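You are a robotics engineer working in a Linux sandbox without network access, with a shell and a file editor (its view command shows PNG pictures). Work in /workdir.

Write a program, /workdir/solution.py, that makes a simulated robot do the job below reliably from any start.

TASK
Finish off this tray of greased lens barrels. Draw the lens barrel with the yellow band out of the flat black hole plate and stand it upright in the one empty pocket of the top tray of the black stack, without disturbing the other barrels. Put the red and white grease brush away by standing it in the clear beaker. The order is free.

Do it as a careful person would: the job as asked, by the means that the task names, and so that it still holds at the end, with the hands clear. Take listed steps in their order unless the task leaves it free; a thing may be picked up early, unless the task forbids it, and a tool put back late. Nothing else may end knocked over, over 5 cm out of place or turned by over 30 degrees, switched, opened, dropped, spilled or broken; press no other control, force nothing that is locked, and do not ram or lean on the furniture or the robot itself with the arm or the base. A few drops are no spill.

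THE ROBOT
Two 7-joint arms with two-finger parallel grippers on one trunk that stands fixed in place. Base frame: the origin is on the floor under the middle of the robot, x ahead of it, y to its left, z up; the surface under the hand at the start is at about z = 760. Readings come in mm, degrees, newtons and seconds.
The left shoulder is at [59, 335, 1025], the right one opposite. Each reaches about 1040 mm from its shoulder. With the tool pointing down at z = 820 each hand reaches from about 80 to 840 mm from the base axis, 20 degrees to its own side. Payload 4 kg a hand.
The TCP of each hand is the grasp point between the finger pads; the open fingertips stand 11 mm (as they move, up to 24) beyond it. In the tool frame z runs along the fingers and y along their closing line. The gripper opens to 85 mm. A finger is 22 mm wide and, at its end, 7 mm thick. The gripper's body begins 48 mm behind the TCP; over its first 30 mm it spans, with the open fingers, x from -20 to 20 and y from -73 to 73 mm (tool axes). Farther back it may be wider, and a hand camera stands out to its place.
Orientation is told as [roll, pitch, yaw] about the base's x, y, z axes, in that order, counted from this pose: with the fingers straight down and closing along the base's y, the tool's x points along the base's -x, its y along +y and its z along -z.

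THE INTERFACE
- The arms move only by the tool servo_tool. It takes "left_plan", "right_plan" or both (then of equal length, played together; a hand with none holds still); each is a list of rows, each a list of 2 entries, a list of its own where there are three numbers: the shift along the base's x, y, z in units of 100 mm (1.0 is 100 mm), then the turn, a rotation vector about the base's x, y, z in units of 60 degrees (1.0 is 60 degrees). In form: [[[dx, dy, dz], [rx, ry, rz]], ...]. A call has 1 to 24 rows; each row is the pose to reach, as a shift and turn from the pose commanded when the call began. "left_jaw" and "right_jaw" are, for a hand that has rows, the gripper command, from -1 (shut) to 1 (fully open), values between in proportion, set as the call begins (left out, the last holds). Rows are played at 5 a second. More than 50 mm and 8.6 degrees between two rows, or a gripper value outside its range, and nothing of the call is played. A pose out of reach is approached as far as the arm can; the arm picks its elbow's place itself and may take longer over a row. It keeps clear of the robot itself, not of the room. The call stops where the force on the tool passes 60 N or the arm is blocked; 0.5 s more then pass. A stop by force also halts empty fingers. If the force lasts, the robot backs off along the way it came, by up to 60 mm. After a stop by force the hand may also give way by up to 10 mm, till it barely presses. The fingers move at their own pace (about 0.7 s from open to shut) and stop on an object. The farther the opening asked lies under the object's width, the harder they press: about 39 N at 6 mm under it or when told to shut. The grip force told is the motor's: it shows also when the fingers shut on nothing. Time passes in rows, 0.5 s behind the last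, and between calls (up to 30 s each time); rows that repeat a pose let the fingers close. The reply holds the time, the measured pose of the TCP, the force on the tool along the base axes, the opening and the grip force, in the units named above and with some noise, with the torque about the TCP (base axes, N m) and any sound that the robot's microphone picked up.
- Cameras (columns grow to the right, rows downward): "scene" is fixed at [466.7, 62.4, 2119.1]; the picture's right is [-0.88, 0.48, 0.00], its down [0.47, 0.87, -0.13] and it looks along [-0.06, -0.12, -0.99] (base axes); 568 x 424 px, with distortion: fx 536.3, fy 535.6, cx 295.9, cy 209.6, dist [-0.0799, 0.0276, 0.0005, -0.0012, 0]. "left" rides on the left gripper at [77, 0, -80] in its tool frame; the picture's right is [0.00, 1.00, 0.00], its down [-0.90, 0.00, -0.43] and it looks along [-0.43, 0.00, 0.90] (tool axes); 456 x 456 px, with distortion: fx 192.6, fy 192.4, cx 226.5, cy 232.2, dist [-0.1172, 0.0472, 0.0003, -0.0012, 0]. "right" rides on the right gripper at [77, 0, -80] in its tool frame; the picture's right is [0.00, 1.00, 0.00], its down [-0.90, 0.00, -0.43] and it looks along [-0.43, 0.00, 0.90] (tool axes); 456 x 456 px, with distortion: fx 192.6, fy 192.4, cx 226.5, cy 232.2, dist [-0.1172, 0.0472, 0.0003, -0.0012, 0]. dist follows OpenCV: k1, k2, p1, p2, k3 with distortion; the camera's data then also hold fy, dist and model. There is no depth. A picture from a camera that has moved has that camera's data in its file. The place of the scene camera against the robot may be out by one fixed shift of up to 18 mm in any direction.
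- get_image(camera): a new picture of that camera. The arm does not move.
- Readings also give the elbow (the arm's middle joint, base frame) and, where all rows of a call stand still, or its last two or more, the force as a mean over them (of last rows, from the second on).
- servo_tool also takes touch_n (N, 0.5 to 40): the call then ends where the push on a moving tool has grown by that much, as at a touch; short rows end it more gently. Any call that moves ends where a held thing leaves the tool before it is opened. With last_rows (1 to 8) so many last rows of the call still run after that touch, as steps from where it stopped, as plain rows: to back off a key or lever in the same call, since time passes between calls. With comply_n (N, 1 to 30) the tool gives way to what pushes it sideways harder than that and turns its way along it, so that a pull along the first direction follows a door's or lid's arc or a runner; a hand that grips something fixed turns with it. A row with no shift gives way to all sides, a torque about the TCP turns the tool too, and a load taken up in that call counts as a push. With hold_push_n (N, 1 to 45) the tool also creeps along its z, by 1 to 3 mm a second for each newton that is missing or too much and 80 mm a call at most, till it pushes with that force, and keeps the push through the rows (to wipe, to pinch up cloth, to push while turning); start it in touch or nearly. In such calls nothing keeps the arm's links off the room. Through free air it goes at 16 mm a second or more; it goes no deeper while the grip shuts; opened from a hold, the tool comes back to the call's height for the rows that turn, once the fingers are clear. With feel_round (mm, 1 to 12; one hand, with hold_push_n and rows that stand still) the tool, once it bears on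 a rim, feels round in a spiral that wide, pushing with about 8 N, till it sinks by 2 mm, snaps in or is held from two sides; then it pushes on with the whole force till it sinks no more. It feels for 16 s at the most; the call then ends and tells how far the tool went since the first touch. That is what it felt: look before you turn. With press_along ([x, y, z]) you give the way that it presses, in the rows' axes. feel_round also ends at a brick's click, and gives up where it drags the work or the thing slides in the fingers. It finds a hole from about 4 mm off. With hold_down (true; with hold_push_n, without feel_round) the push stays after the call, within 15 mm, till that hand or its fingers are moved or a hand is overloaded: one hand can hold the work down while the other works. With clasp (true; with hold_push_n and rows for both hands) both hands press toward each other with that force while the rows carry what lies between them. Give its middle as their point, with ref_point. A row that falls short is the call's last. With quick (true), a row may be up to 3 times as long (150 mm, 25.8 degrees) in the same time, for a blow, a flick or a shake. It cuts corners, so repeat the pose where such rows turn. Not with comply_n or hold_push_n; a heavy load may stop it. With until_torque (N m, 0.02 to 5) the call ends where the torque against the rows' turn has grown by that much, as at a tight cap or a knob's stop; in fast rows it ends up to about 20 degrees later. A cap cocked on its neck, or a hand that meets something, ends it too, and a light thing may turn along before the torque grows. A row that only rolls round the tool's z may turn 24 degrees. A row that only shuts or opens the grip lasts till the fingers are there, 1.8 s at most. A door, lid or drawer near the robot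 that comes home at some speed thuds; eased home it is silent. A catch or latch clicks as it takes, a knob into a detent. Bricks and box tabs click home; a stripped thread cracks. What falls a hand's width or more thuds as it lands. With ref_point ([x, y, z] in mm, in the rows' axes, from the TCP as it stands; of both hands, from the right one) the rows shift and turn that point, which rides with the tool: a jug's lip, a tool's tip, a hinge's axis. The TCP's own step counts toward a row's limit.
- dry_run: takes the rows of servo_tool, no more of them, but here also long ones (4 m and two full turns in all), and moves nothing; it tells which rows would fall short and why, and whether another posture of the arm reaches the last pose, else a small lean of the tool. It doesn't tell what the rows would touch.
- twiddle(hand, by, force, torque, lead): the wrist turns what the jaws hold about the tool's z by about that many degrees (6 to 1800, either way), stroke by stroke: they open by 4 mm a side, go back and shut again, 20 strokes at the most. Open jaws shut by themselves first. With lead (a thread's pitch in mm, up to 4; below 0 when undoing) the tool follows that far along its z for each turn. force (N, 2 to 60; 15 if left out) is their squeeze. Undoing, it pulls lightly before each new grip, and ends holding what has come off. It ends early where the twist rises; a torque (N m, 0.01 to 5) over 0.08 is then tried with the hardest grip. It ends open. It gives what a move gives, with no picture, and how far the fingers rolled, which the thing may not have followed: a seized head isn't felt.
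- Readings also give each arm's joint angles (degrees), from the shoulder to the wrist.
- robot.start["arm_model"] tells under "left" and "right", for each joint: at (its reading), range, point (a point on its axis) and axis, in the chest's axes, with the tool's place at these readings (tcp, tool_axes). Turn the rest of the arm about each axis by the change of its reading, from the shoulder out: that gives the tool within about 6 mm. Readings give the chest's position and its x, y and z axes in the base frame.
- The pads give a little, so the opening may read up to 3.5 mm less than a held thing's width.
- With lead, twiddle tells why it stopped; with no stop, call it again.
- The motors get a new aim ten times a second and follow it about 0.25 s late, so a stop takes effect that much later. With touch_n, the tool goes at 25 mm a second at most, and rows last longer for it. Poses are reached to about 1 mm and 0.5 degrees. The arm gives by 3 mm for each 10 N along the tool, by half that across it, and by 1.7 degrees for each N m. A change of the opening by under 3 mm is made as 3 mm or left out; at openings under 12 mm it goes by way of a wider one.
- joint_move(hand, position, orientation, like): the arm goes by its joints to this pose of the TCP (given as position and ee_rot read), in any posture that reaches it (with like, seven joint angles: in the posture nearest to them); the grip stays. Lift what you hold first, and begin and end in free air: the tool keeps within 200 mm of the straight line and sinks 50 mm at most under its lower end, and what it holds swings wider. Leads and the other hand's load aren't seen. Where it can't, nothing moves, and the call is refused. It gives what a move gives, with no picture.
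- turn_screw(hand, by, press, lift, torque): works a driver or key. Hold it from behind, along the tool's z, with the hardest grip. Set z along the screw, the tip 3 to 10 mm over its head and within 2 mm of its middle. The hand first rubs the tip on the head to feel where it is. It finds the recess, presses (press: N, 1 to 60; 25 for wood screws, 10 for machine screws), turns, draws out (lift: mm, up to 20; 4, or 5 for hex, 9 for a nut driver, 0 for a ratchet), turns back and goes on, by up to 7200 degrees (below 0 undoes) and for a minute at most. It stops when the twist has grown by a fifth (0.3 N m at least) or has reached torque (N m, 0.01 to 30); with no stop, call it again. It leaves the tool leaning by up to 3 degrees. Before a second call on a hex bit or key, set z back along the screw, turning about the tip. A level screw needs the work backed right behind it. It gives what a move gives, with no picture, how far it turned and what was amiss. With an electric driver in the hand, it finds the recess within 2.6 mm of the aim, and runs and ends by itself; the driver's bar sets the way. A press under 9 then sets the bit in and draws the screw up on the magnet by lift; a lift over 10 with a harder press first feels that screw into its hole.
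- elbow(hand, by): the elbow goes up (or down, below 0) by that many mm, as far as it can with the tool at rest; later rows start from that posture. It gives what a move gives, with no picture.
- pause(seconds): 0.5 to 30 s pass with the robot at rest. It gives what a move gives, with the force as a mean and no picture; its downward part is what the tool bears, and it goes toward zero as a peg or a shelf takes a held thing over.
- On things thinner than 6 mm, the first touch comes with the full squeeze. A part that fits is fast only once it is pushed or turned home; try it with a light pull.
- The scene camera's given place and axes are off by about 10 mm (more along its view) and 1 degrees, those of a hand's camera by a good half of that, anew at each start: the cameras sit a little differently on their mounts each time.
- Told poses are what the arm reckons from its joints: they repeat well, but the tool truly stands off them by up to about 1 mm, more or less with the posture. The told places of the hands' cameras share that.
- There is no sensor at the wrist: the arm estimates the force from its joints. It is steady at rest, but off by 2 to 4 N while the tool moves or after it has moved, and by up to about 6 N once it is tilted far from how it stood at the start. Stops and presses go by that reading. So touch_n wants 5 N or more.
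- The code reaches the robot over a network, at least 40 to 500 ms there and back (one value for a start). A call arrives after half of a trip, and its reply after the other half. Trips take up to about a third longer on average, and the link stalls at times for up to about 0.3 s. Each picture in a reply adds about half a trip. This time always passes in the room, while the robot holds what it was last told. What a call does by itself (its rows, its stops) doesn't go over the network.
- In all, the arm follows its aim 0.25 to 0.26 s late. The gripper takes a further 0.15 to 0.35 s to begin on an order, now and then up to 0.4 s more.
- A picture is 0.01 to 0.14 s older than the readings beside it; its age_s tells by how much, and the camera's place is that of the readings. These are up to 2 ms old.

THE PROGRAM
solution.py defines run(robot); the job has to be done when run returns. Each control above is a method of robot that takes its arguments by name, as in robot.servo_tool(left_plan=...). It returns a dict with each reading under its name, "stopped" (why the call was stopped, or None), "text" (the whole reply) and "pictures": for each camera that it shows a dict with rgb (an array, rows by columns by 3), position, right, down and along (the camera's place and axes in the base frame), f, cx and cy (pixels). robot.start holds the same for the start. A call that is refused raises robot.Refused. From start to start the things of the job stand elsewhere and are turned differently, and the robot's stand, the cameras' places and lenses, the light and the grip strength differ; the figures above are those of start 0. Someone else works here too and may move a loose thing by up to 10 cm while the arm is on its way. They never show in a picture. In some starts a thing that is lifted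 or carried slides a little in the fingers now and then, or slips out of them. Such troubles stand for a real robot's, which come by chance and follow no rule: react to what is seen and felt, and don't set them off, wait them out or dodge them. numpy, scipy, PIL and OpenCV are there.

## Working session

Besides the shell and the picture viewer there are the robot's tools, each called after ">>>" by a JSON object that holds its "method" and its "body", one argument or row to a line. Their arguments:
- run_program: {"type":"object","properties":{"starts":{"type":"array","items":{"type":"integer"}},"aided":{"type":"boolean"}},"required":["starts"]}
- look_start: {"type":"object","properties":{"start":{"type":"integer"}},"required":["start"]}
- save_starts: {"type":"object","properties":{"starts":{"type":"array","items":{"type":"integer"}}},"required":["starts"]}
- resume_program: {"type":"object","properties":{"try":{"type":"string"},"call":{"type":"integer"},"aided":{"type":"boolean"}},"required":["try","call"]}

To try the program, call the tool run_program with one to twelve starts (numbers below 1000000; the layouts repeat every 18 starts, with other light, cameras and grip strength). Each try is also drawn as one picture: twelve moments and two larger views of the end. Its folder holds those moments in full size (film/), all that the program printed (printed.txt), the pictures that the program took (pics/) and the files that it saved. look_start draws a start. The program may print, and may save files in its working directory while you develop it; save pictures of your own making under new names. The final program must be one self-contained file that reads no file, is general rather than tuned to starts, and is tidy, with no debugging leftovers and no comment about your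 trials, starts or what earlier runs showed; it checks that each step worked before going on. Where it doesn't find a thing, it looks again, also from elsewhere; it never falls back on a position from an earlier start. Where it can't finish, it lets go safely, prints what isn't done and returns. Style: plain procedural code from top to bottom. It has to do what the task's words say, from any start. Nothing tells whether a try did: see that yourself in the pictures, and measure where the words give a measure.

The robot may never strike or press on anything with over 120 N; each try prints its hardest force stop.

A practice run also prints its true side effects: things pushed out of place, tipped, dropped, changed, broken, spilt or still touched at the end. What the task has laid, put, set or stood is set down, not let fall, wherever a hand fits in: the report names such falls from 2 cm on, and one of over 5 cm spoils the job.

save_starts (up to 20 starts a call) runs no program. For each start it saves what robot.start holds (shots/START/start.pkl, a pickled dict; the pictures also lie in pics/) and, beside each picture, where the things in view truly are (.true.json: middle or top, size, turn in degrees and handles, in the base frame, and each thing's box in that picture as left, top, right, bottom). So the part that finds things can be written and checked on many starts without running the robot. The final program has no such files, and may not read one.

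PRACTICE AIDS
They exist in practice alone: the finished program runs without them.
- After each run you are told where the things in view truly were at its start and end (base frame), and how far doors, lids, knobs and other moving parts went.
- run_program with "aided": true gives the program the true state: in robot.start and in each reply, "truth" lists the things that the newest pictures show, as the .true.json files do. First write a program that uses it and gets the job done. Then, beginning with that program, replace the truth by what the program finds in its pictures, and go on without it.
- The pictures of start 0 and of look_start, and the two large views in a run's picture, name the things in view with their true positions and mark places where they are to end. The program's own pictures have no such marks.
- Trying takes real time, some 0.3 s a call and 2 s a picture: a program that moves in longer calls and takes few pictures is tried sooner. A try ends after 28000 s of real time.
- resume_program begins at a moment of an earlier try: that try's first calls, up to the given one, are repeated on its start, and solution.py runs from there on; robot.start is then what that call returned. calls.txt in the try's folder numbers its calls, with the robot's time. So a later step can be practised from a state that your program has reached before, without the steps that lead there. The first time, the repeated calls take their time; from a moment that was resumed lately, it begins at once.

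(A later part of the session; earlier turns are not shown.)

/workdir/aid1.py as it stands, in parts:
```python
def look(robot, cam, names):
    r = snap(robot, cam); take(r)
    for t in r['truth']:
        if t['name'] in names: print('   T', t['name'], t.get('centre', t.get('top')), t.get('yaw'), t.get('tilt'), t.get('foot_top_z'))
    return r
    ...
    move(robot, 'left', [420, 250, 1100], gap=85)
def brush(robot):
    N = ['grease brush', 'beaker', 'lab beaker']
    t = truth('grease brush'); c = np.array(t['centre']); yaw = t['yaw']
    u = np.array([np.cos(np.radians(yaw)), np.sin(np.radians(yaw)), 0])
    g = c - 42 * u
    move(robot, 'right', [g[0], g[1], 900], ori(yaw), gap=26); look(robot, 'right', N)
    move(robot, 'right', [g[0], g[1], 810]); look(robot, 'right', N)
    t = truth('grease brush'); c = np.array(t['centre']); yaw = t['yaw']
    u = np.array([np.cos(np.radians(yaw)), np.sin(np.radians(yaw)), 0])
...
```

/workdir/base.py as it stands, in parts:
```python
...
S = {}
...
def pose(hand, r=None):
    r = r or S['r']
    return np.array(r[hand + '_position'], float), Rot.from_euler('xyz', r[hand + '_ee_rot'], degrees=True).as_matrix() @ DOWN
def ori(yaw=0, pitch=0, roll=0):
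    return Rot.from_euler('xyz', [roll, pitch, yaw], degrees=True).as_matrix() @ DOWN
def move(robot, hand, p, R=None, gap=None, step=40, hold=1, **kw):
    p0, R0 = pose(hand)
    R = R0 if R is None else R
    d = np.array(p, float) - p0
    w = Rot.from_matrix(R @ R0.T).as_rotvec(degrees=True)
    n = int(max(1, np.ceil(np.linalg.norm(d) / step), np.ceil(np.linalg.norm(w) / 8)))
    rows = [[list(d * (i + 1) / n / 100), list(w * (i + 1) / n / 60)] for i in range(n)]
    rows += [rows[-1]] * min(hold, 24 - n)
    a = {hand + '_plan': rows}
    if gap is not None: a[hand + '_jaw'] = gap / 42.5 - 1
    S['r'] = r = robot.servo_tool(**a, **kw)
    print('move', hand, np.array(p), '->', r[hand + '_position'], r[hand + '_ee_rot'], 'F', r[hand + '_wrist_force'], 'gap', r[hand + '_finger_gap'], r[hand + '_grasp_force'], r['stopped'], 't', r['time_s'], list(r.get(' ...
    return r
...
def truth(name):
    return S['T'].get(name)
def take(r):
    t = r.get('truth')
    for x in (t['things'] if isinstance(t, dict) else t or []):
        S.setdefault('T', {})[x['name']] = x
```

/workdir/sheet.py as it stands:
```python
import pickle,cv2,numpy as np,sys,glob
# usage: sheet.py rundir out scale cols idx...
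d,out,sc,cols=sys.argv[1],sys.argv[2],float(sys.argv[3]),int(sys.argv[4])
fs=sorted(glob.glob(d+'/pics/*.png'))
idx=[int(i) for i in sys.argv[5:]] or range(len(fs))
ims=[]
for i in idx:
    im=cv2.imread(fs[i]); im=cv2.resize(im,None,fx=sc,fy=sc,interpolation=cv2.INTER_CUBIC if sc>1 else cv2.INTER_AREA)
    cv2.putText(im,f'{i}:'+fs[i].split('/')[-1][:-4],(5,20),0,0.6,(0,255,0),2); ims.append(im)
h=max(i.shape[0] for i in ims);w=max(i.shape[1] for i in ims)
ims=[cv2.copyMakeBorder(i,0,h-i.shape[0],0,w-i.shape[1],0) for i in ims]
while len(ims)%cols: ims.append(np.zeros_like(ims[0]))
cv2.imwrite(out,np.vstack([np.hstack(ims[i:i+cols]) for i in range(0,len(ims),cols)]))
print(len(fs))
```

```bash
cd /workdir
python3 - <<'E'
s=open('/workdir/base.py').read()
s=s.replace("""    rows = [[list(d""","""    if n > 23:
        move(robot, hand, p0 + d / 2, Rot.from_rotvec(w / 2, degrees=True).as_matrix() @ R0, gap, step, 0, **kw)
        return move(robot, hand, p, R, None, step, hold, **kw)
    rows = [[list(d""")
s=s.replace("r['stopped'], 't', r['time_s'], list(r.get('pictures', {})))","(r['stopped'] or '')[:30], 't', r['time_s'], np.array(r[hand+'_joint angles']).round(), [l[:150] for l in r['text'].split(chr(10)) if 'reach' in l or 'sound' in l or 'heard' in l])")
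open('/workdir/base.py','w').write(s)
s=open('/workdir/aid1.py').read()
s=s[:s.index('def brush')]+'''
def brush(robot, up):
    N = ['grease brush', 'beaker', 'lab beaker']
    off = 20 if up else -42
    def aim():
        t = truth('grease brush'); c = np.array(t['centre']); yaw = t['yaw']
        u = np.array([np.cos(np.radians(yaw)), np.sin(np.radians(yaw)), 0])
        return c + off * u, yaw - (180 if up else 360)
    g, yaw = aim()
    move(robot, 'right', [g[0], g[1], 1000], ori(yaw / 2), gap=22)
    move(robot, 'right', [g[0], g[1], 900], ori(yaw)); look(robot, 'right', N)
    g, yaw = aim()
    move(robot, 'right', [g[0], g[1], 820], ori(yaw)); look(robot, 'right', N)
    g, yaw = aim()
    move(robot, 'right', [g[0], g[1], 820], ori(yaw))
    move(robot, 'right', [g[0], g[1], 775], step=3, touch_n=6)
    p = pose('right')[0]
    move(robot, 'right', p + [0, 0, 2.5]); look(robot, 'right', N)
    move(robot, 'right', pose('right')[0], gap=0, hold=5); look(robot, 'right', N)
    move(robot, 'right', [g[0], g[1], 830], step=10); look(robot, 'right', N)
    move(robot, 'right', [g[0], g[1], 1000])
    be = np.array(truth('beaker')['top'])
    az = np.degrees(np.arctan2(be[1] + 335, be[0] - 59)) + 10
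    a = np.array([np.cos(np.radians(az)), np.sin(np.radians(az)), 0])
    move(robot, 'right', [550, -250, 1030], ori(az + 180))
    move(robot, 'right', be - 100 * a + [0, 0, 290], ori(az + 180, 70)); look(robot, 'right', N)
    be = np.array(truth('beaker')['top'])
    foot = np.array([-105 - abs(off), 0, 22.])
    R = ori(az + 180, 80)
    move(robot, 'right', be + [0, 0, 110] - R @ foot, R); look(robot, 'right', N); look(robot, 'scene', N)
    move(robot, 'right', be + [0, 0, 50] - R @ foot, R)
    R = ori(az + 180, 64)
    move(robot, 'right', be - 24 * a + [0, 0, 12] - R @ foot, R); look(robot, 'right', N)
    move(robot, 'left', be + [-60, 220, 200], ori(-70, -45)); look(robot, 'left', N)
    move(robot, 'right', be - 24 * a + [0, 0, -5] - R @ foot, R, step=2, touch_n=5); look(robot, 'left', N)
    move(robot, 'right', pose('right')[0], gap=40, hold=5); look(robot, 'left', N)
    move(robot, 'right', pose('right')[0] - 80 * R[:, 2]); look(robot, 'left', N); look(robot, 'right', N)
    robot.pause(seconds=10); look(robot, 'left', N)
def run(robot):
    S['r'] = robot.start
    take(robot.start)
    brush(robot, robot.start['left_position'][2] < 1100)
'''
open('/workdir/aid1.py','w').write(s)
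E
cat base.py aid1.py > solution.py
```

```text
(no output)
```

>>> {"method": "run_program", "body": {
  "starts": [1,8],
  "aided": true
}}

```text
start 1: the program ran to its end; ended at 55 s after 34 calls; force stops 0; side effects: none; picture: runs/005_start1/film.png
truly, at the start (base frame, mm): sample lens barrel middle [484.0, 44.0, 790.0], turned -90.0 degrees; front right pocket top [488.0, 167.0, 854.0], turned -77.0 degrees; grease brush middle [434.0, -211.0, 764.0], turned 65.0 degrees; beaker top [750.0, -170.0, 764.0], turned -90.0 degrees; lens barrel middle [478.0, 211.0, 872.0], turned -90.0 degrees; lens barrel middle [468.0, 255.0, 872.0], turned -90.0 degrees; lens barrel middle [533.0, 178.0, 872.0], turned -90.0 degrees; lens barrel middle [523.0, 222.0, 872.0], turned -90.0 degrees; lens barrel middle [513.0, 265.0, 872.0], turned -90.0 degrees; lens barrel middle [458.0, 299.0, 872.0], turned -90.0 degrees; lens barrel middle [578.0, 188.0, 872.0], turned -90.0 degrees; lens barrel middle [568.0, 232.0, 872.0], turned -90.0 degrees; lens barrel middle [503.0, 309.0, 872.0], turned -90.0 degrees; lens barrel middle [558.0, 276.0, 872.0], turned -90.0 degrees; top blister tray middle [562.0, 253.0, 862.0], turned -77.0 degrees; lens barrel middle [548.0, 320.0, 872.0], turned -90.0 degrees
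truly, at the end (base frame, mm): sample lens barrel middle [484.0, 44.0, 790.0], turned -90.0 degrees; front right pocket top [488.0, 167.0, 854.0], turned -77.0 degrees; grease brush middle [774.0, -160.0, 854.0], turned 24.0 degrees; beaker top [750.0, -170.0, 764.0], turned -90.0 degrees; lab beaker middle [750.0, -168.0, 807.0], turned -90.0 degrees; lens barrel middle [578.0, 188.0, 872.0], turned -90.0 degrees; lens barrel middle [653.0, 61.0, 790.0], turned 154.0 degrees; lens barrel middle [626.0, 64.0, 790.0], turned -146.0 degrees; lens barrel middle [650.0, 29.0, 790.0], turned -68.0 degrees; lens barrel middle [533.0, 178.0, 872.0], turned -90.0 degrees; lens barrel middle [623.0, 31.0, 790.0], turned 51.0 degrees; lens barrel middle [598.0, 67.0, 790.0], turned 67.0 degrees; lens barrel middle [595.0, 34.0, 790.0], turned -99.0 degrees; lens barrel middle [647.0, -4.0, 790.0], turned 110.0 degrees; lens barrel middle [619.0, -2.0, 790.0], turned 87.0 degrees; lens barrel middle [592.0, 1.0, 790.0], turned -127.0 degrees

   T beaker [750.0, -170.0, 764.0] -90.0 None None
   T lab beaker [750.0, -168.0, 807.0] -90.0 0 [760.0, 855.0]
move right [ 750.  -170.   940.9] -> [749.1, -169.5, 940.6] [-0.4, 80.2, -156.9] F [-1.8, 2.3, -1.3] gap 8.3 20.7  t 29.7 [-27.  65. -50. 112.  12. -53.  41.] []
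move right [ 760.1 -165.6  898. ] -> [760.5, -166.8, 898.6] [0.1, 64.0, -156.5] F [-0.6, 1.8, -1.5] gap 8.3 21.2  t 31.2 [-21.  57. -44. 105.  -5. -33.  42.] []
   T grease brush [772.0, -163.0, 872.0] 24.0 64 [775.0, 968.0]
   T beaker [750.0, -170.0, 764.0] -90.0 None None
   T lab beaker [750.0, -168.0, 807.0] -90.0 0 [760.0, 855.0]
move left [690.  50. 964.] -> [653.1, 67.7, 979.8] [-4.4, -39.1, -57.7] F [2.2, -2.5, 0.2] gap 85.3 0.0  t 35.1 [ -18.   89. -124.   83.   93.   84.  175.] ['left hand out of reach, approached as far as the arm can: row 10 (row 10: joint 7 at its end (1 is at the shoulder); short by 16.0 mm and 4.0 degrees)']
   T grease brush [772.0, -163.0, 871.0] 24.0 64 [775.0, 967.0]
   T beaker [750.0, -170.0, 764.0] -90.0 None None
   T lab beaker [750.0, -168.0, 807.0] -90.0 0 [760.0, 855.0]
move right [ 760.1 -165.6  881. ] -> [761.3, -165.1, 885.1] [0.0, 64.0, -156.6] F [-1.0, 1.5, -0.7] gap 8.3 20.9 stopped in row 10 (right hand) t 38.2 [-20.  58. -43. 105.  -4. -34.  42.] []
   T grease brush [772.0, -162.0, 858.0] 23.0 63 [763.0, 954.0]
   T beaker [750.0, -170.0, 764.0] -90.0 None None
   T lab beaker [750.0, -168.0, 807.0] -90.0 0 [760.0, 855.0]
move right [ 761.3 -165.1  885.1] -> [761.5, -165.1, 885.4] [0.0, 64.0, -156.6] F [-1.0, 1.5, -0.5] gap 40.3 0.0  t 41.1 [-20.  58. -43. 105.  -4. -34.  42.] []
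   T grease brush [774.0, -160.0, 854.0] 24.0 59 [763.0, 946.0]
   T beaker [750.0, -170.0, 764.0] -90.0 None None
   T lab beaker [750.0, -168.0, 807.0] -90.0 0 [760.0, 855.0]
move right [ 695.5 -193.7  920.5] -> [695.1, -194.1, 920.6] [0.0, 64.1, -156.6] F [-0.8, 2.3, -0.9] gap 40.3 0.0  t 42.7 [-27.  51. -46. 118.  -2. -38.  39.] []
   T grease brush [774.0, -160.0, 854.0] 24.0 59 [763.0, 946.0]
   T beaker [750.0, -170.0, 764.0] -90.0 None None
   T lab beaker [750.0, -168.0, 807.0] -90.0 0 [760.0, 855.0]
   T grease brush [774.0, -160.0, 854.0] 24.0 59 [763.0, 946.0]
   T beaker [750.0, -170.0, 764.0] -90.0 None None
   T lab beaker [750.0, -168.0, 807.0] -90.0 0 [760.0, 855.0]
   T grease brush [774.0, -160.0, 854.0] 24.0 59 [763.0, 946.0]
   T beaker [750.0, -170.0, 764.0] -90.0 None None
   T lab beaker [750.0, -168.0, 807.0] -90.0 0 [760.0, 855.0]

start 8: the program ran to its end; ended at 57 s after 34 calls; force stops 0; side effects: none; picture: runs/005_start8/film.png
truly, at the start (base frame, mm): sample lens barrel middle [484.0, 44.0, 790.0], turned -90.0 degrees; front right pocket top [488.0, 167.0, 854.0], turned -77.0 degrees; grease brush middle [434.0, -211.0, 764.0], turned 65.0 degrees; beaker top [750.0, -170.0, 764.0], turned -90.0 degrees; lens barrel middle [478.0, 211.0, 872.0], turned -90.0 degrees; lens barrel middle [468.0, 255.0, 872.0], turned -90.0 degrees; lens barrel middle [523.0, 222.0, 872.0], turned -90.0 degrees; lens barrel middle [533.0, 178.0, 872.0], turned -90.0 degrees; lens barrel middle [513.0, 265.0, 872.0], turned -90.0 degrees; lens barrel middle [458.0, 299.0, 872.0], turned -90.0 degrees; lens barrel middle [503.0, 309.0, 872.0], turned -90.0 degrees; lens barrel middle [568.0, 232.0, 872.0], turned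 -90.0 degrees; lens barrel middle [578.0, 188.0, 872.0], turned -90.0 degrees; lens barrel middle [558.0, 276.0, 872.0], turned -90.0 degrees; top blister tray middle [562.0, 253.0, 862.0], turned -77.0 degrees; lens barrel middle [548.0, 320.0, 872.0], turned -90.0 degrees
truly, at the end (base frame, mm): sample lens barrel middle [484.0, 44.0, 790.0], turned -90.0 degrees; front right pocket top [488.0, 167.0, 854.0], turned -77.0 degrees; grease brush middle [774.0, -159.0, 854.0], turned -157.0 degrees; beaker top [750.0, -170.0, 764.0], turned -90.0 degrees; lab beaker middle [750.0, -168.0, 807.0], turned -90.0 degrees; greased lens barrel middle [622.0, 198.0, 872.0], turned -137.0 degrees; greased lens barrel middle [667.0, 208.0, 872.0], turned 8.0 degrees; lens barrel middle [653.0, 61.0, 790.0], turned 154.0 degrees; lens barrel middle [626.0, 64.0, 790.0], turned -146.0 degrees; lens barrel middle [650.0, 29.0, 790.0], turned -68.0 degrees; lens barrel middle [623.0, 31.0, 790.0], turned 51.0 degrees; lens barrel middle [598.0, 67.0, 790.0], turned 67.0 degrees; lens barrel middle [595.0, 34.0, 790.0], turned -99.0 degrees; lens barrel middle [647.0, -4.0, 790.0], turned 110.0 degrees; lens barrel middle [619.0, -2.0, 790.0], turned 87.0 degrees; lens barrel middle [592.0, 1.0, 790.0], turned -127.0 degrees
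truly, parts that move: loupe case lid turns from 0 (shut) to 100 (open) degrees: -0 at the start, -0 to -0 on the way, -0 at the end
[750.0, -170.0, 764.0] -90.0 None None
   T lab beaker [750.0, -168.0, 807.0] -90.0 0 [760.0, 855.0]
move right [ 753.5 -168.5  962.6] -> [752.9, -168.6, 962.5] [-0.2, 80.2, -157.0] F [-2.8, -2.8, 0.5] gap 8.4 25.1  t 33.8 [-31.  67. -59. 112.   6. -50.  51.] []
move right [ 769.  -161.8  917.8] -> [768.8, -161.6, 918.5] [0.2, 63.8, -156.3] F [-3.2, -1.8, 1.4] gap 8.4 24.6  t 35.3 [-23.  58. -50. 103. -14. -30.  54.] []
   T grease brush [772.0, -162.0, 872.0] -156.0 64 [775.0, 968.0]
   T beaker [750.0, -170.0, 764.0] -90.0 None None
   T lab beaker [750.0, -168.0, 807.0] -90.0 0 [760.0, 855.0]
move left [690.  50. 964.] -> [652.3, 68.2, 988.9] [-4.4, -39.1, -57.7] F [3.5, 0.2, -0.8] gap 85.2 0.0  t 38.8 [ -18.   88. -124.   82.   92.   84.  175.] ['left hand out of reach, approached as far as the arm can: row 10 (row 10: joint 7 at its end (1 is at the shoulder); short by 17.0 mm and 4.0 degrees)']
   T grease brush [772.0, -162.0, 871.0] -156.0 64 [775.0, 968.0]
   T beaker [750.0, -170.0, 764.0] -90.0 None None
   T lab beaker [750.0, -168.0, 807.0] -90.0 0 [760.0, 855.0]
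move right [ 769.  -161.8  900.8] -> [769.9, -160.8, 905.3] [0.5, 64.4, -156.1] F [-3.3, -3.4, 0.8] gap 8.4 24.8 stopped in row 10 (right hand) t 41.9 [-23.  60. -50. 103. -12. -33.  53.] []
   T grease brush [771.0, -161.0, 859.0] -156.0 64 [763.0, 955.0]
   T beaker [750.0, -170.0, 764.0] -90.0 None None
   T lab beaker [750.0, -168.0, 807.0] -90.0 0 [760.0, 855.0]
move right [ 769.9 -160.8  905.3] -> [769.9, -160.9, 905.3] [0.5, 64.4, -156.1] F [-3.4, -3.5, 0.6] gap 40.4 0.1  t 44.7 [-23.  60. -50. 103. -12. -33.  53.] []
   T grease brush [774.0, -159.0, 854.0] -157.0 58 [763.0, 946.0]
   T beaker [750.0, -170.0, 764.0] -90.0 None None
   T lab beaker [750.0, -168.0, 807.0] -90.0 0 [760.0, 855.0]
move right [ 703.9 -189.5  940.4] -> [703.8, -189.9, 940.0] [0.5, 64.3, -156.1] F [-0.7, 0.0, 1.4] gap 40.4 0.2  t 46.1 [-31.  52. -54. 116. -11. -36.  51.] []
   T grease brush [774.0, -159.0, 854.0] -157.0 58 [763.0, 946.0]
   T beaker [750.0, -170.0, 764.0] -90.0 None None
   T lab beaker [750.0, -168.0, 807.0] -90.0 0 [760.0, 855.0]
   T grease brush [774.0, -159.0, 854.0] -157.0 58 [763.0, 946.0]
   T beaker [750.0, -170.0, 764.0] -90.0 None None
   T lab beaker [750.0, -168.0, 807.0] -90.0 0 [760.0, 855.0]
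   T grease brush [774.0, -159.0, 854.0] -157.0 58 [763.0, 946.0]
   T beaker [750.0, -170.0, 764.0] -90.0 None None
   T lab beaker [750.0, -168.0, 807.0] -90.0 0 [760.0, 855.0]
```

```bash
cd /workdir; python3 sheet.py runs/005_start1 v/a.png 1.0 4 4 5 6 7 8 9 12 16; python3 sheet.py runs/005_start8 v/b.png 1.0 4 4 5 6 7 8 9 12 16; python3 -c "
import cv2,numpy as np
cv2.imwrite('v/a.png',np.vstack([cv2.imread('v/a.png'),cv2.imread('v/b.png')]))"; grep "^move" runs/005_start8/printed.txt | cut -c1-190 | head -12
```

```text
18
18
move right [ 416.3 -249.1 1000. ] -> [416.3, -248.9, 1000.1] [0.2, 0.1, -147.4] F [0.1, -2.8, -0.1] gap 22.0 0.0  t 4.6 [  4.  11. -10. 103.   2.  66.  18.] []
move right [ 416.3 -249.1  900. ] -> [416.1, -248.8, 899.1] [-0.1, 0.1, 65.0] F [-1.3, -1.2, 0.2] gap 22.0 0.1  t 9.2 [  25.   19.   16.  115.   -7.   47. -121.] []
move right [ 416.3 -249.1  820. ] -> [416.1, -249.5, 820.6] [0.0, 0.1, 65.0] F [-2.7, 0.6, 0.6] gap 22.0 0.1  t 10.6 [  22.   28.   13.  120.  -11.   33. -116.] []
move right [ 416.3 -249.1  820. ] -> [416.8, -248.8, 820.0] [-0.1, 0.0, 65.0] F [-2.9, 0.1, 0.0] gap 22.0 0.1  t 11.9 [  22.   28.   13.  120.  -11.   33. -116.] []
move right [ 416.3 -249.1  775. ] -> [416.5, -248.9, 784.0] [0.0, 0.0, 65.0] F [-0.5, 0.5, -0.1] gap 22.0 0.1 stopped in row 15 (right hand) t 15.6 [  21.   33.   11.  122.  -14.   26. -114.
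move right [ 416.5 -248.9  786.5] -> [416.5, -248.7, 786.0] [-0.1, 0.0, 65.0] F [0.5, -0.4, -0.1] gap 22.0 0.2  t 16.6 [  21.   33.   11.  122.  -14.   27. -114.] []
move right [ 416.5 -248.7  786. ] -> [416.4, -248.9, 786.0] [-0.1, -0.5, 65.0] F [-0.5, -1.4, -0.2] gap 8.4 24.9  t 19.0 [  20.   33.   11.  122.  -14.   26. -114.] []
move right [ 416.3 -249.1  830. ] -> [415.9, -249.4, 831.1] [-0.2, -0.5, 65.0] F [-1.1, -1.8, -2.0] gap 8.4 24.5  t 21.0 [  23.   27.   14.  120.  -12.   34. -116.] []
move right [ 416.3 -249.1 1000. ] -> [416.1, -249.3, 999.5] [-0.1, -0.5, 65.0] F [-1.2, -0.1, -0.4] gap 8.4 25.3  t 23.0 [  28.   10.   18.  104.   -4.   65. -123.] []
move right [ 550 -250 1030] -> [550.6, -249.3, 1029.4] [-0.1, 0.1, -156.9] F [-1.9, -1.2, -1.0] gap 8.4 24.9  t 27.5 [ 6. 27. -6. 75.  2. 79. 12.] []
move right [ 658.2 -209.8 1054. ] -> [657.9, -210.5, 1054.9] [1.1, 70.1, -155.5] F [-1.9, -1.7, 0.5] gap 8.4 24.8  t 30.5 [-45.  40. -67. 123. -12. -31.  47.] []
move right [ 753.5 -168.5 1022.6] -> [753.7, -168.2, 1021.7] [-1.2, 79.8, -157.5] F [-2.6, -2.0, -1.0] gap 8.4 24.8  t 32.1 [-32.  59. -62. 111.  -0. -43.  50.] []
```

View /workdir/v/a.png

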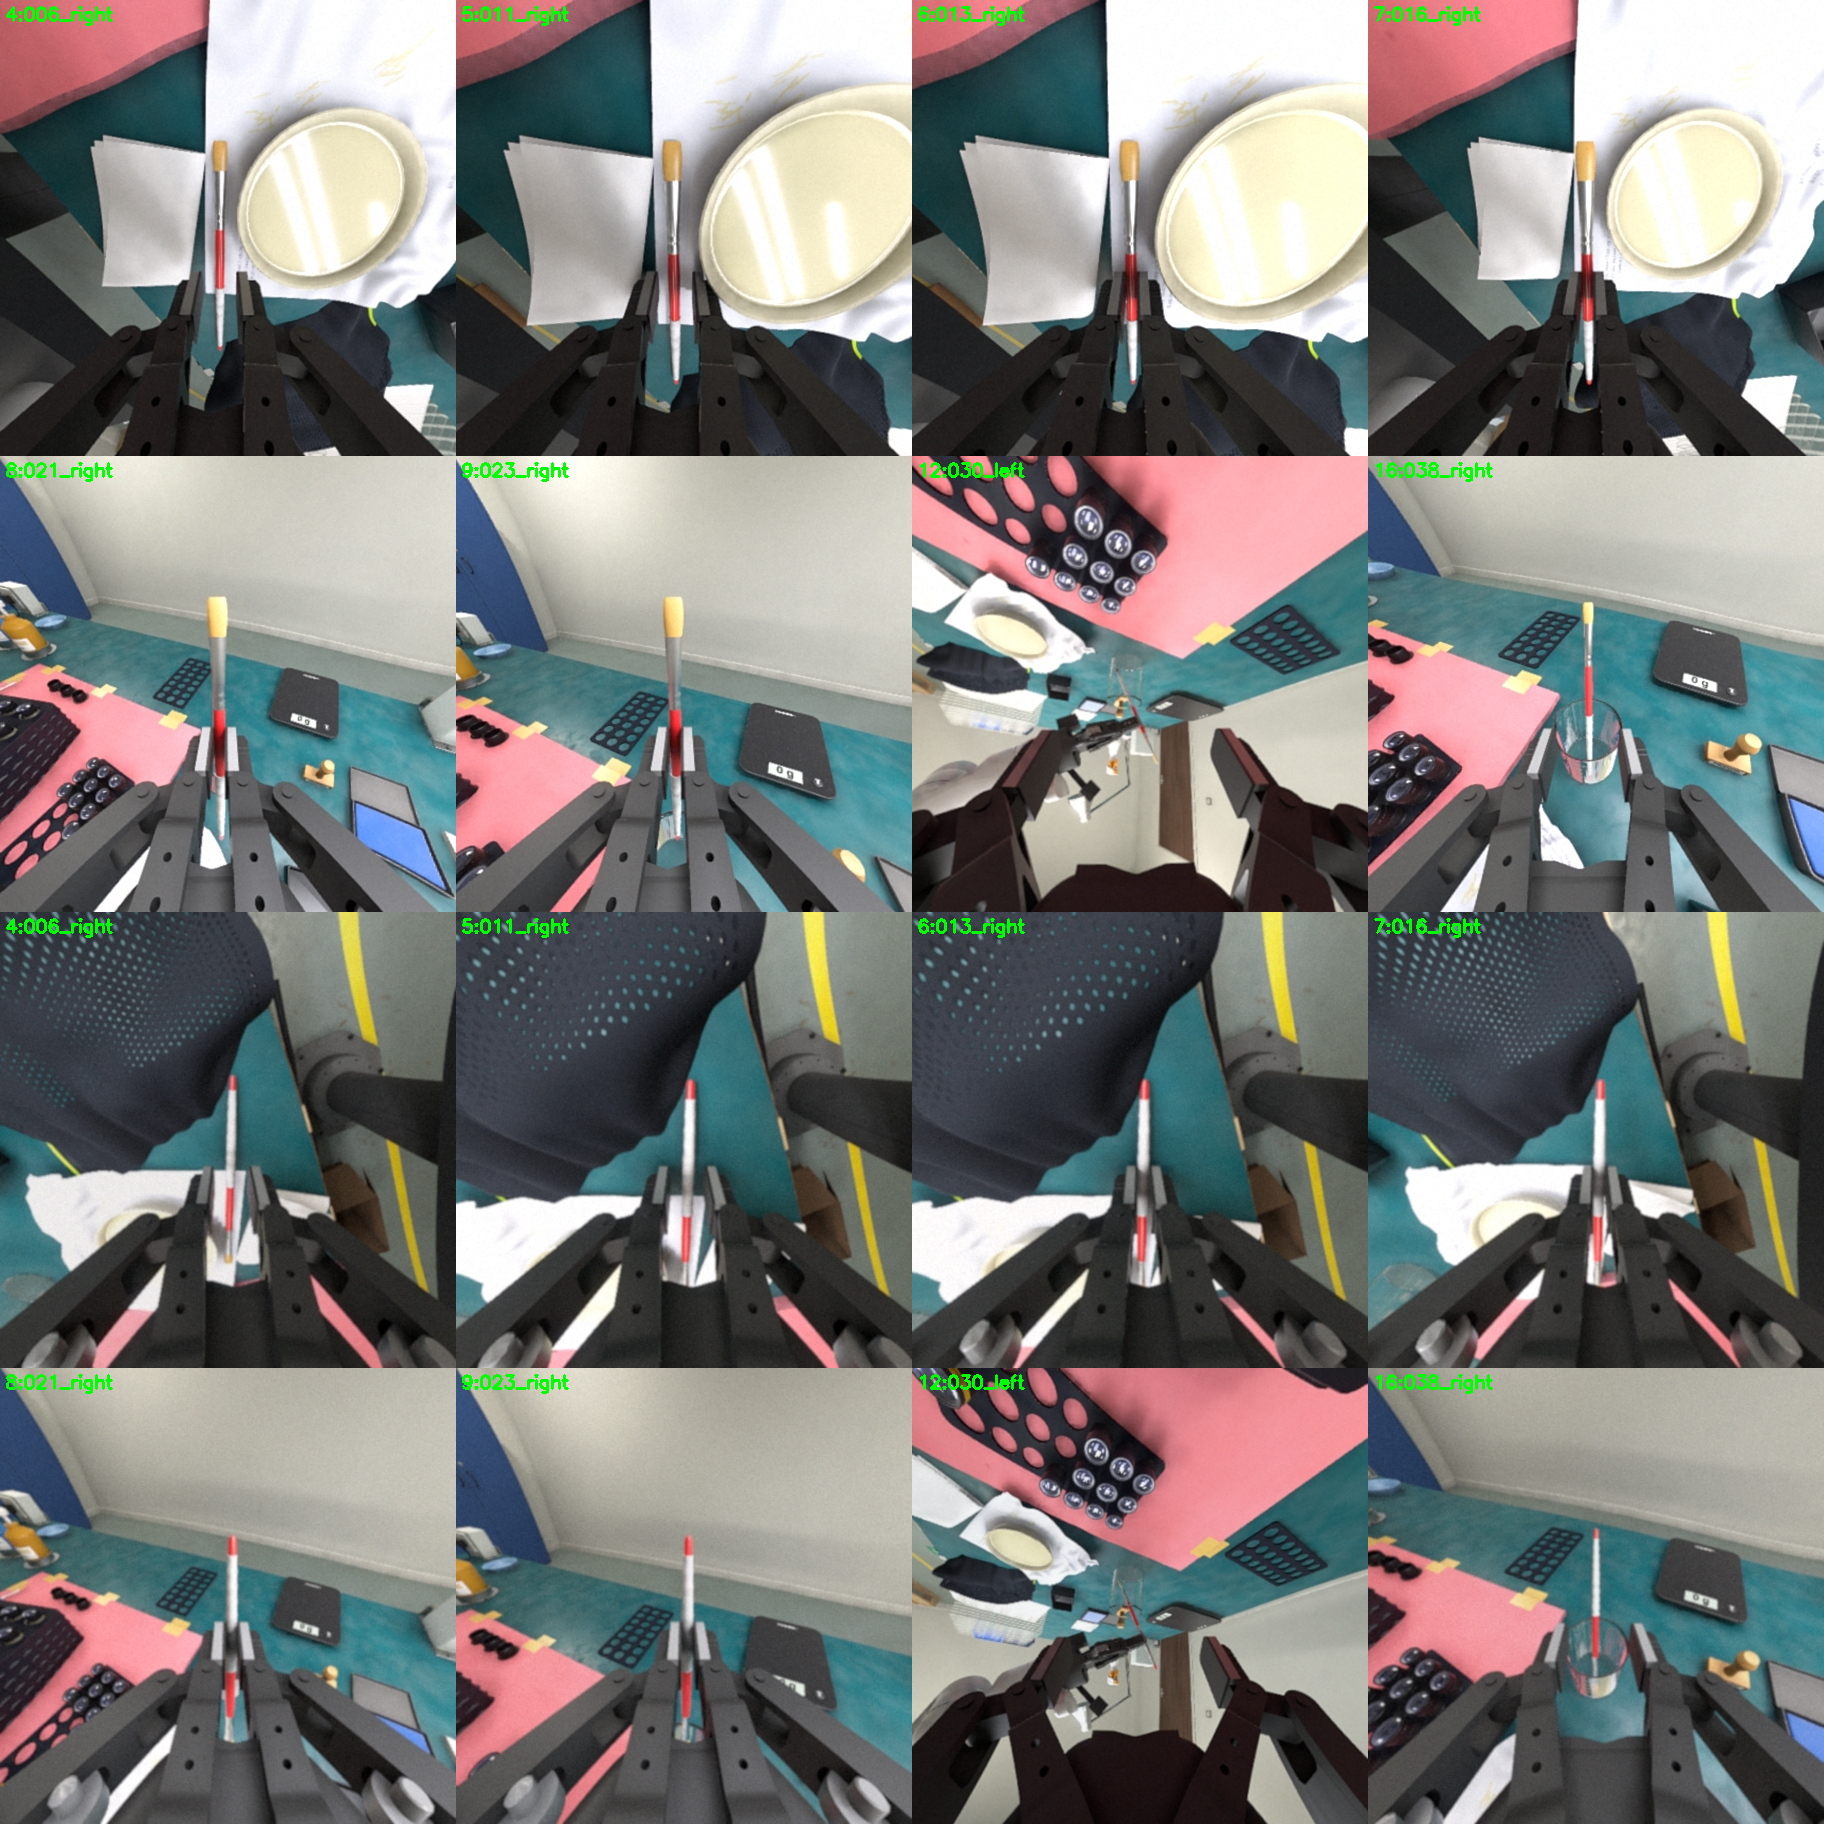

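```bash
cd /workdir
cat > base.py <<'E'
import numpy as np, cv2, pickle, time
from scipy.spatial.transform import Rotation as Rot
np.set_printoptions(precision=1, suppress=True, linewidth=200)
DOWN = np.diag([-1.0, 1.0, -1.0])
S = {}
LOG = []
def log(*a):
    with open('log.txt', 'a') as f: print(*a, file=f)
def pose(hand, r=None):
    r = r or S['r']
    return np.array(r[hand + '_position'], float), Rot.from_euler('xyz', r[hand + '_ee_rot'], degrees=True).as_matrix() @ DOWN
def ori(yaw=0, pitch=0, roll=0):
    return Rot.from_euler('xyz', [roll, pitch, yaw], degrees=True).as_matrix() @ DOWN
MAIN = ['sample lens barrel', 'front right pocket', 'grease brush', 'beaker']
def take(r):
    for x in r.get('truth') or []:
        old = S.setdefault('T', {}).get(x['name'])
        c = x.get('centre', x.get('top'))
        if x['name'] in MAIN and old and (np.linalg.norm(np.subtract(c, old.get('centre', old.get('top')))) > 1.5 or old.get('tilt') != x.get('tilt')):
            log('    T', x['name'], c, x.get('yaw'), x.get('tilt'))
        S['T'][x['name']] = x
def move(robot, hand, p, R=None, gap=None, step=40, hold=1, **kw):
    p0, R0 = pose(hand)
    R = R0 if R is None else R
    d = np.array(p, float) - p0
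    w = Rot.from_matrix(R @ R0.T).as_rotvec(degrees=True)
    n = int(max(1, np.ceil(np.linalg.norm(d) / step), np.ceil(np.linalg.norm(w) / 8)))
    if n > 23:
        move(robot, hand, p0 + d / 2, Rot.from_rotvec(w / 2, degrees=True).as_matrix() @ R0, gap, step, 0, **kw)
        return move(robot, hand, p, R, None, step, hold, **kw)
    rows = [[list(d * (i + 1) / n / 100), list(w * (i + 1) / n / 60)] for i in range(n)]
    rows += [rows[-1]] * min(hold, 24 - n)
    a = {hand + '_plan': rows}
    if gap is not None: a[hand + '_jaw'] = gap / 42.5 - 1
    S['r'] = r = robot.servo_tool(**a, **kw)
    log('move', hand, np.array(p), '->', r[hand + '_position'], r[hand + '_ee_rot'], 'gap', r[hand + '_finger_gap'], r[hand + '_grasp_force'], (r['stopped'] or '')[:150], 't', r['time_s'], np.array(r[hand+'_joint angles']).round(), [l[:150] for l in r['text'].split(chr(10)) if ':' not in l or 'reach' in l or 'sound' in l or 'heard' in l])
    take(r)
    return r
def snap(robot, cam, tag=''):
    r = robot.get_image(camera=cam)
    take(r)
    LOG.append(dict(tag=tag, cam=cam, pic=r['pictures'][cam], truth=r.get('truth'), state={k: v for k, v in S['r'].items() if k not in ('pictures', 'truth', 'arm_model')}))
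    pickle.dump(LOG, open('log.pkl', 'wb'))
    log('  snap', len(LOG) - 1, cam, tag)
    return r
def truth(name):
    return S['T'].get(name)
def at(name):
    t = truth(name); return np.array(t.get('centre', t.get('top')), float)
def view(robot, hand, P, yaw, pitch, D, tag, side=0, up=15, gap=None):
    R = ori(yaw, pitch)
    d = np.array([-np.sin(np.radians(up)), side, np.cos(np.radians(up))])
    move(robot, hand, P - R @ (np.array([77, 0, -80.]) + D * d / np.linalg.norm(d)), R, gap=gap)
    return snap(robot, hand, tag)
E
cat > aid2.py <<'E'
def barrel(robot):
    B = 'sample lens barrel'; K = 'front right pocket'
    P = at(B) * [1, 1, 0] + [20, 0, 774]
    for yaw, pitch, D in [(0, 0, 330), (60, -25, 300), (130, 0, 270), (70, 20, 270), (0, -25, 270)]:
        view(robot, 'left', P, yaw, pitch, D, 'cal')
    view(robot, 'left', at(K) + [60, 70, 20], 0, 10, 300, 'tray', up=20)
    view(robot, 'left', at(K) + [0, 0, 18], 0, 0, 180, 'pocket')
    for k in range(3):
        b = at(B)
        move(robot, 'left', [b[0], b[1], 950], ori(0), gap=40); snap(robot, 'left', 'over950')
        b = at(B)
        move(robot, 'left', [b[0], b[1], 850]); snap(robot, 'left', 'over850')
        b = at(B)
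        move(robot, 'left', [b[0], b[1], 850])
        move(robot, 'left', [b[0], b[1], 817], touch_n=8); snap(robot, 'left', 'around')
        move(robot, 'left', pose('left')[0], gap=15, hold=5); snap(robot, 'left', 'gripped')
        move(robot, 'left', [b[0], b[1], 835], step=4); snap(robot, 'left', 'lifted')
        move(robot, 'left', [b[0], b[1], 950]); snap(robot, 'left', 'held')
        if S['r']['left_finger_gap'] > 20: break
        print('barrel lost', truth(B))
        if truth(B)['tilt'] > 10: return
    k = at(K)
    move(robot, 'left', [k[0] + 40, k[1], 945]); snap(robot, 'left', 'heldpocket')
    k = at(K)
    move(robot, 'left', [k[0] + 30, k[1], 940]); snap(robot, 'left', 'heldpocket')
    off = at(B) - pose('left')[0]; k = at(K)
    if S['r']['left_finger_gap'] < 20:
        print('barrel lost later', truth(B)); return
    if np.linalg.norm(off - [0, 0, -27]) > 2 or truth(B)['tilt'] > 1: print('barrel slid', off, truth(B)['tilt'])
    move(robot, 'left', k - off + [0, 0, 42]); snap(robot, 'left', 'abovepocket')
    move(robot, 'left', k - off + [0, 0, 14], step=3, touch_n=6); snap(robot, 'left', 'seated')
    move(robot, 'left', pose('left')[0], gap=34, hold=5)
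    move(robot, 'left', [k[0], k[1], 950]); snap(robot, 'left', 'done')
    view(robot, 'left', at(K) + [0, 0, 18], 0, -15, 200, 'done', gap=85)
def brush(robot):
    B = 'grease brush'
    def aim():
        t = truth(B); c = np.array(t['centre']); yaw = t['yaw']
        u = np.array([np.cos(np.radians(yaw)), np.sin(np.radians(yaw)), 0])
        return c + 17 * u, yaw - 180
    P = at(B) + [40, 20, 0]
    for yaw, pitch, D in [(0, 0, 330), (-60, -25, 300), (-120, 20, 270), (-180, 0, 270)]:
        view(robot, 'right', P, yaw, pitch, D, 'cal')
    be = at('beaker'); az = np.degrees(np.arctan2(be[1] + 335, be[0] - 59)) + 10
    view(robot, 'right', be + [0, 0, 50], az - 180, 40, 330, 'beaker')
    view(robot, 'right', be + [0, 0, 50], az - 180, 50, 270, 'beaker', side=0.3)
    for k in range(3):
        g, yaw = aim()
        move(robot, 'right', [g[0], g[1], 920], ori(yaw), gap=22); snap(robot, 'right', 'over920')
        g, yaw = aim()
        move(robot, 'right', [g[0], g[1], 825], ori(yaw)); snap(robot, 'right', 'over825')
        g, yaw = aim()
        move(robot, 'right', [g[0], g[1], 825], ori(yaw))
        move(robot, 'right', [g[0], g[1], 778], step=3, touch_n=6)
        move(robot, 'right', pose('right')[0] + [0, 0, 2]); snap(robot, 'right', 'around')
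        move(robot, 'right', pose('right')[0], gap=0, hold=5); snap(robot, 'right', 'gripped')
        move(robot, 'right', [g[0], g[1], 830], step=10); snap(robot, 'right', 'lifted')
        move(robot, 'right', [g[0], g[1], 980]); snap(robot, 'right', 'held')
        if S['r']['right_finger_gap'] > 4: break
        print('brush lost', truth(B))
    be = at('beaker'); az = np.degrees(np.arctan2(be[1] + 335, be[0] - 59)) + 10
    a = np.array([np.cos(np.radians(az)), np.sin(np.radians(az)), 0])
    view(robot, 'right', be + [0, 0, 50], az - 180, 40, 300, 'heldbeaker', side=-0.3, up=10)
    view(robot, 'right', at('beaker') + [0, 0, 50], az - 180, 55, 300, 'heldbeaker', side=0.3, up=10)
    if S['r']['right_finger_gap'] < 4:
        print('brush lost later', truth(B)); return
    be = at('beaker')
    p, R = pose('right'); off = R.T @ (at(B) - p)
    if np.linalg.norm(off - [-17, 0, 22]) > 3 or abs(truth(B)['tilt'] - 55) > 2: print('brush slid', off, truth(B)['tilt'])
    foot = off - [105, 0, 0]
    view(robot, 'left', be + [0, 0, 60], -20, -25, 380, 'leftbeaker', side=-0.6, up=10)
    R = ori(az + 180, 80)
    move(robot, 'right', be + [0, 0, 110] - R @ foot, R); snap(robot, 'right', 'abovebeaker'); snap(robot, 'left', 'abovebeaker'); snap(robot, 'scene', 'abovebeaker')
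    be = at('beaker')
    move(robot, 'right', be + [0, 0, 110] - R @ foot, R)
    move(robot, 'right', be + [0, 0, 50] - R @ foot, R)
    R = ori(az + 180, 74)
    move(robot, 'right', be - 3 * a + [0, 0, 12] - R @ foot, R)
    move(robot, 'right', be - 3 * a + [0, 0, -5] - R @ foot, R, step=2, touch_n=5); snap(robot, 'right', 'seated')
    move(robot, 'right', pose('right')[0], gap=40, hold=5)
    move(robot, 'right', pose('right')[0] - 80 * R[:, 2], gap=85); snap(robot, 'right', 'done'); snap(robot, 'left', 'done')
    t0 = truth(B)['tilt']
    take(robot.pause(seconds=20)); snap(robot, 'scene', 'done')
    print('brush', at(B) - at('beaker'), t0, truth(B)['tilt'], 'barrel', at('sample lens barrel') - at('front right pocket'))
def run(robot):
    S['r'] = robot.start
    take(robot.start)
    pickle.dump(robot.start, open('start.pkl', 'wb'))
    first = {n: at(n) for n in MAIN}
    move(robot, 'right', [380, -340, 1100])
    barrel(robot)
    move(robot, 'left', [380, 340, 1100], ori(0), gap=85)
    brush(robot)
    print({n: at(n) - first[n] for n in MAIN[1::2]})
E
cat base.py aid2.py > solution.py
```

```text
(no output)
```

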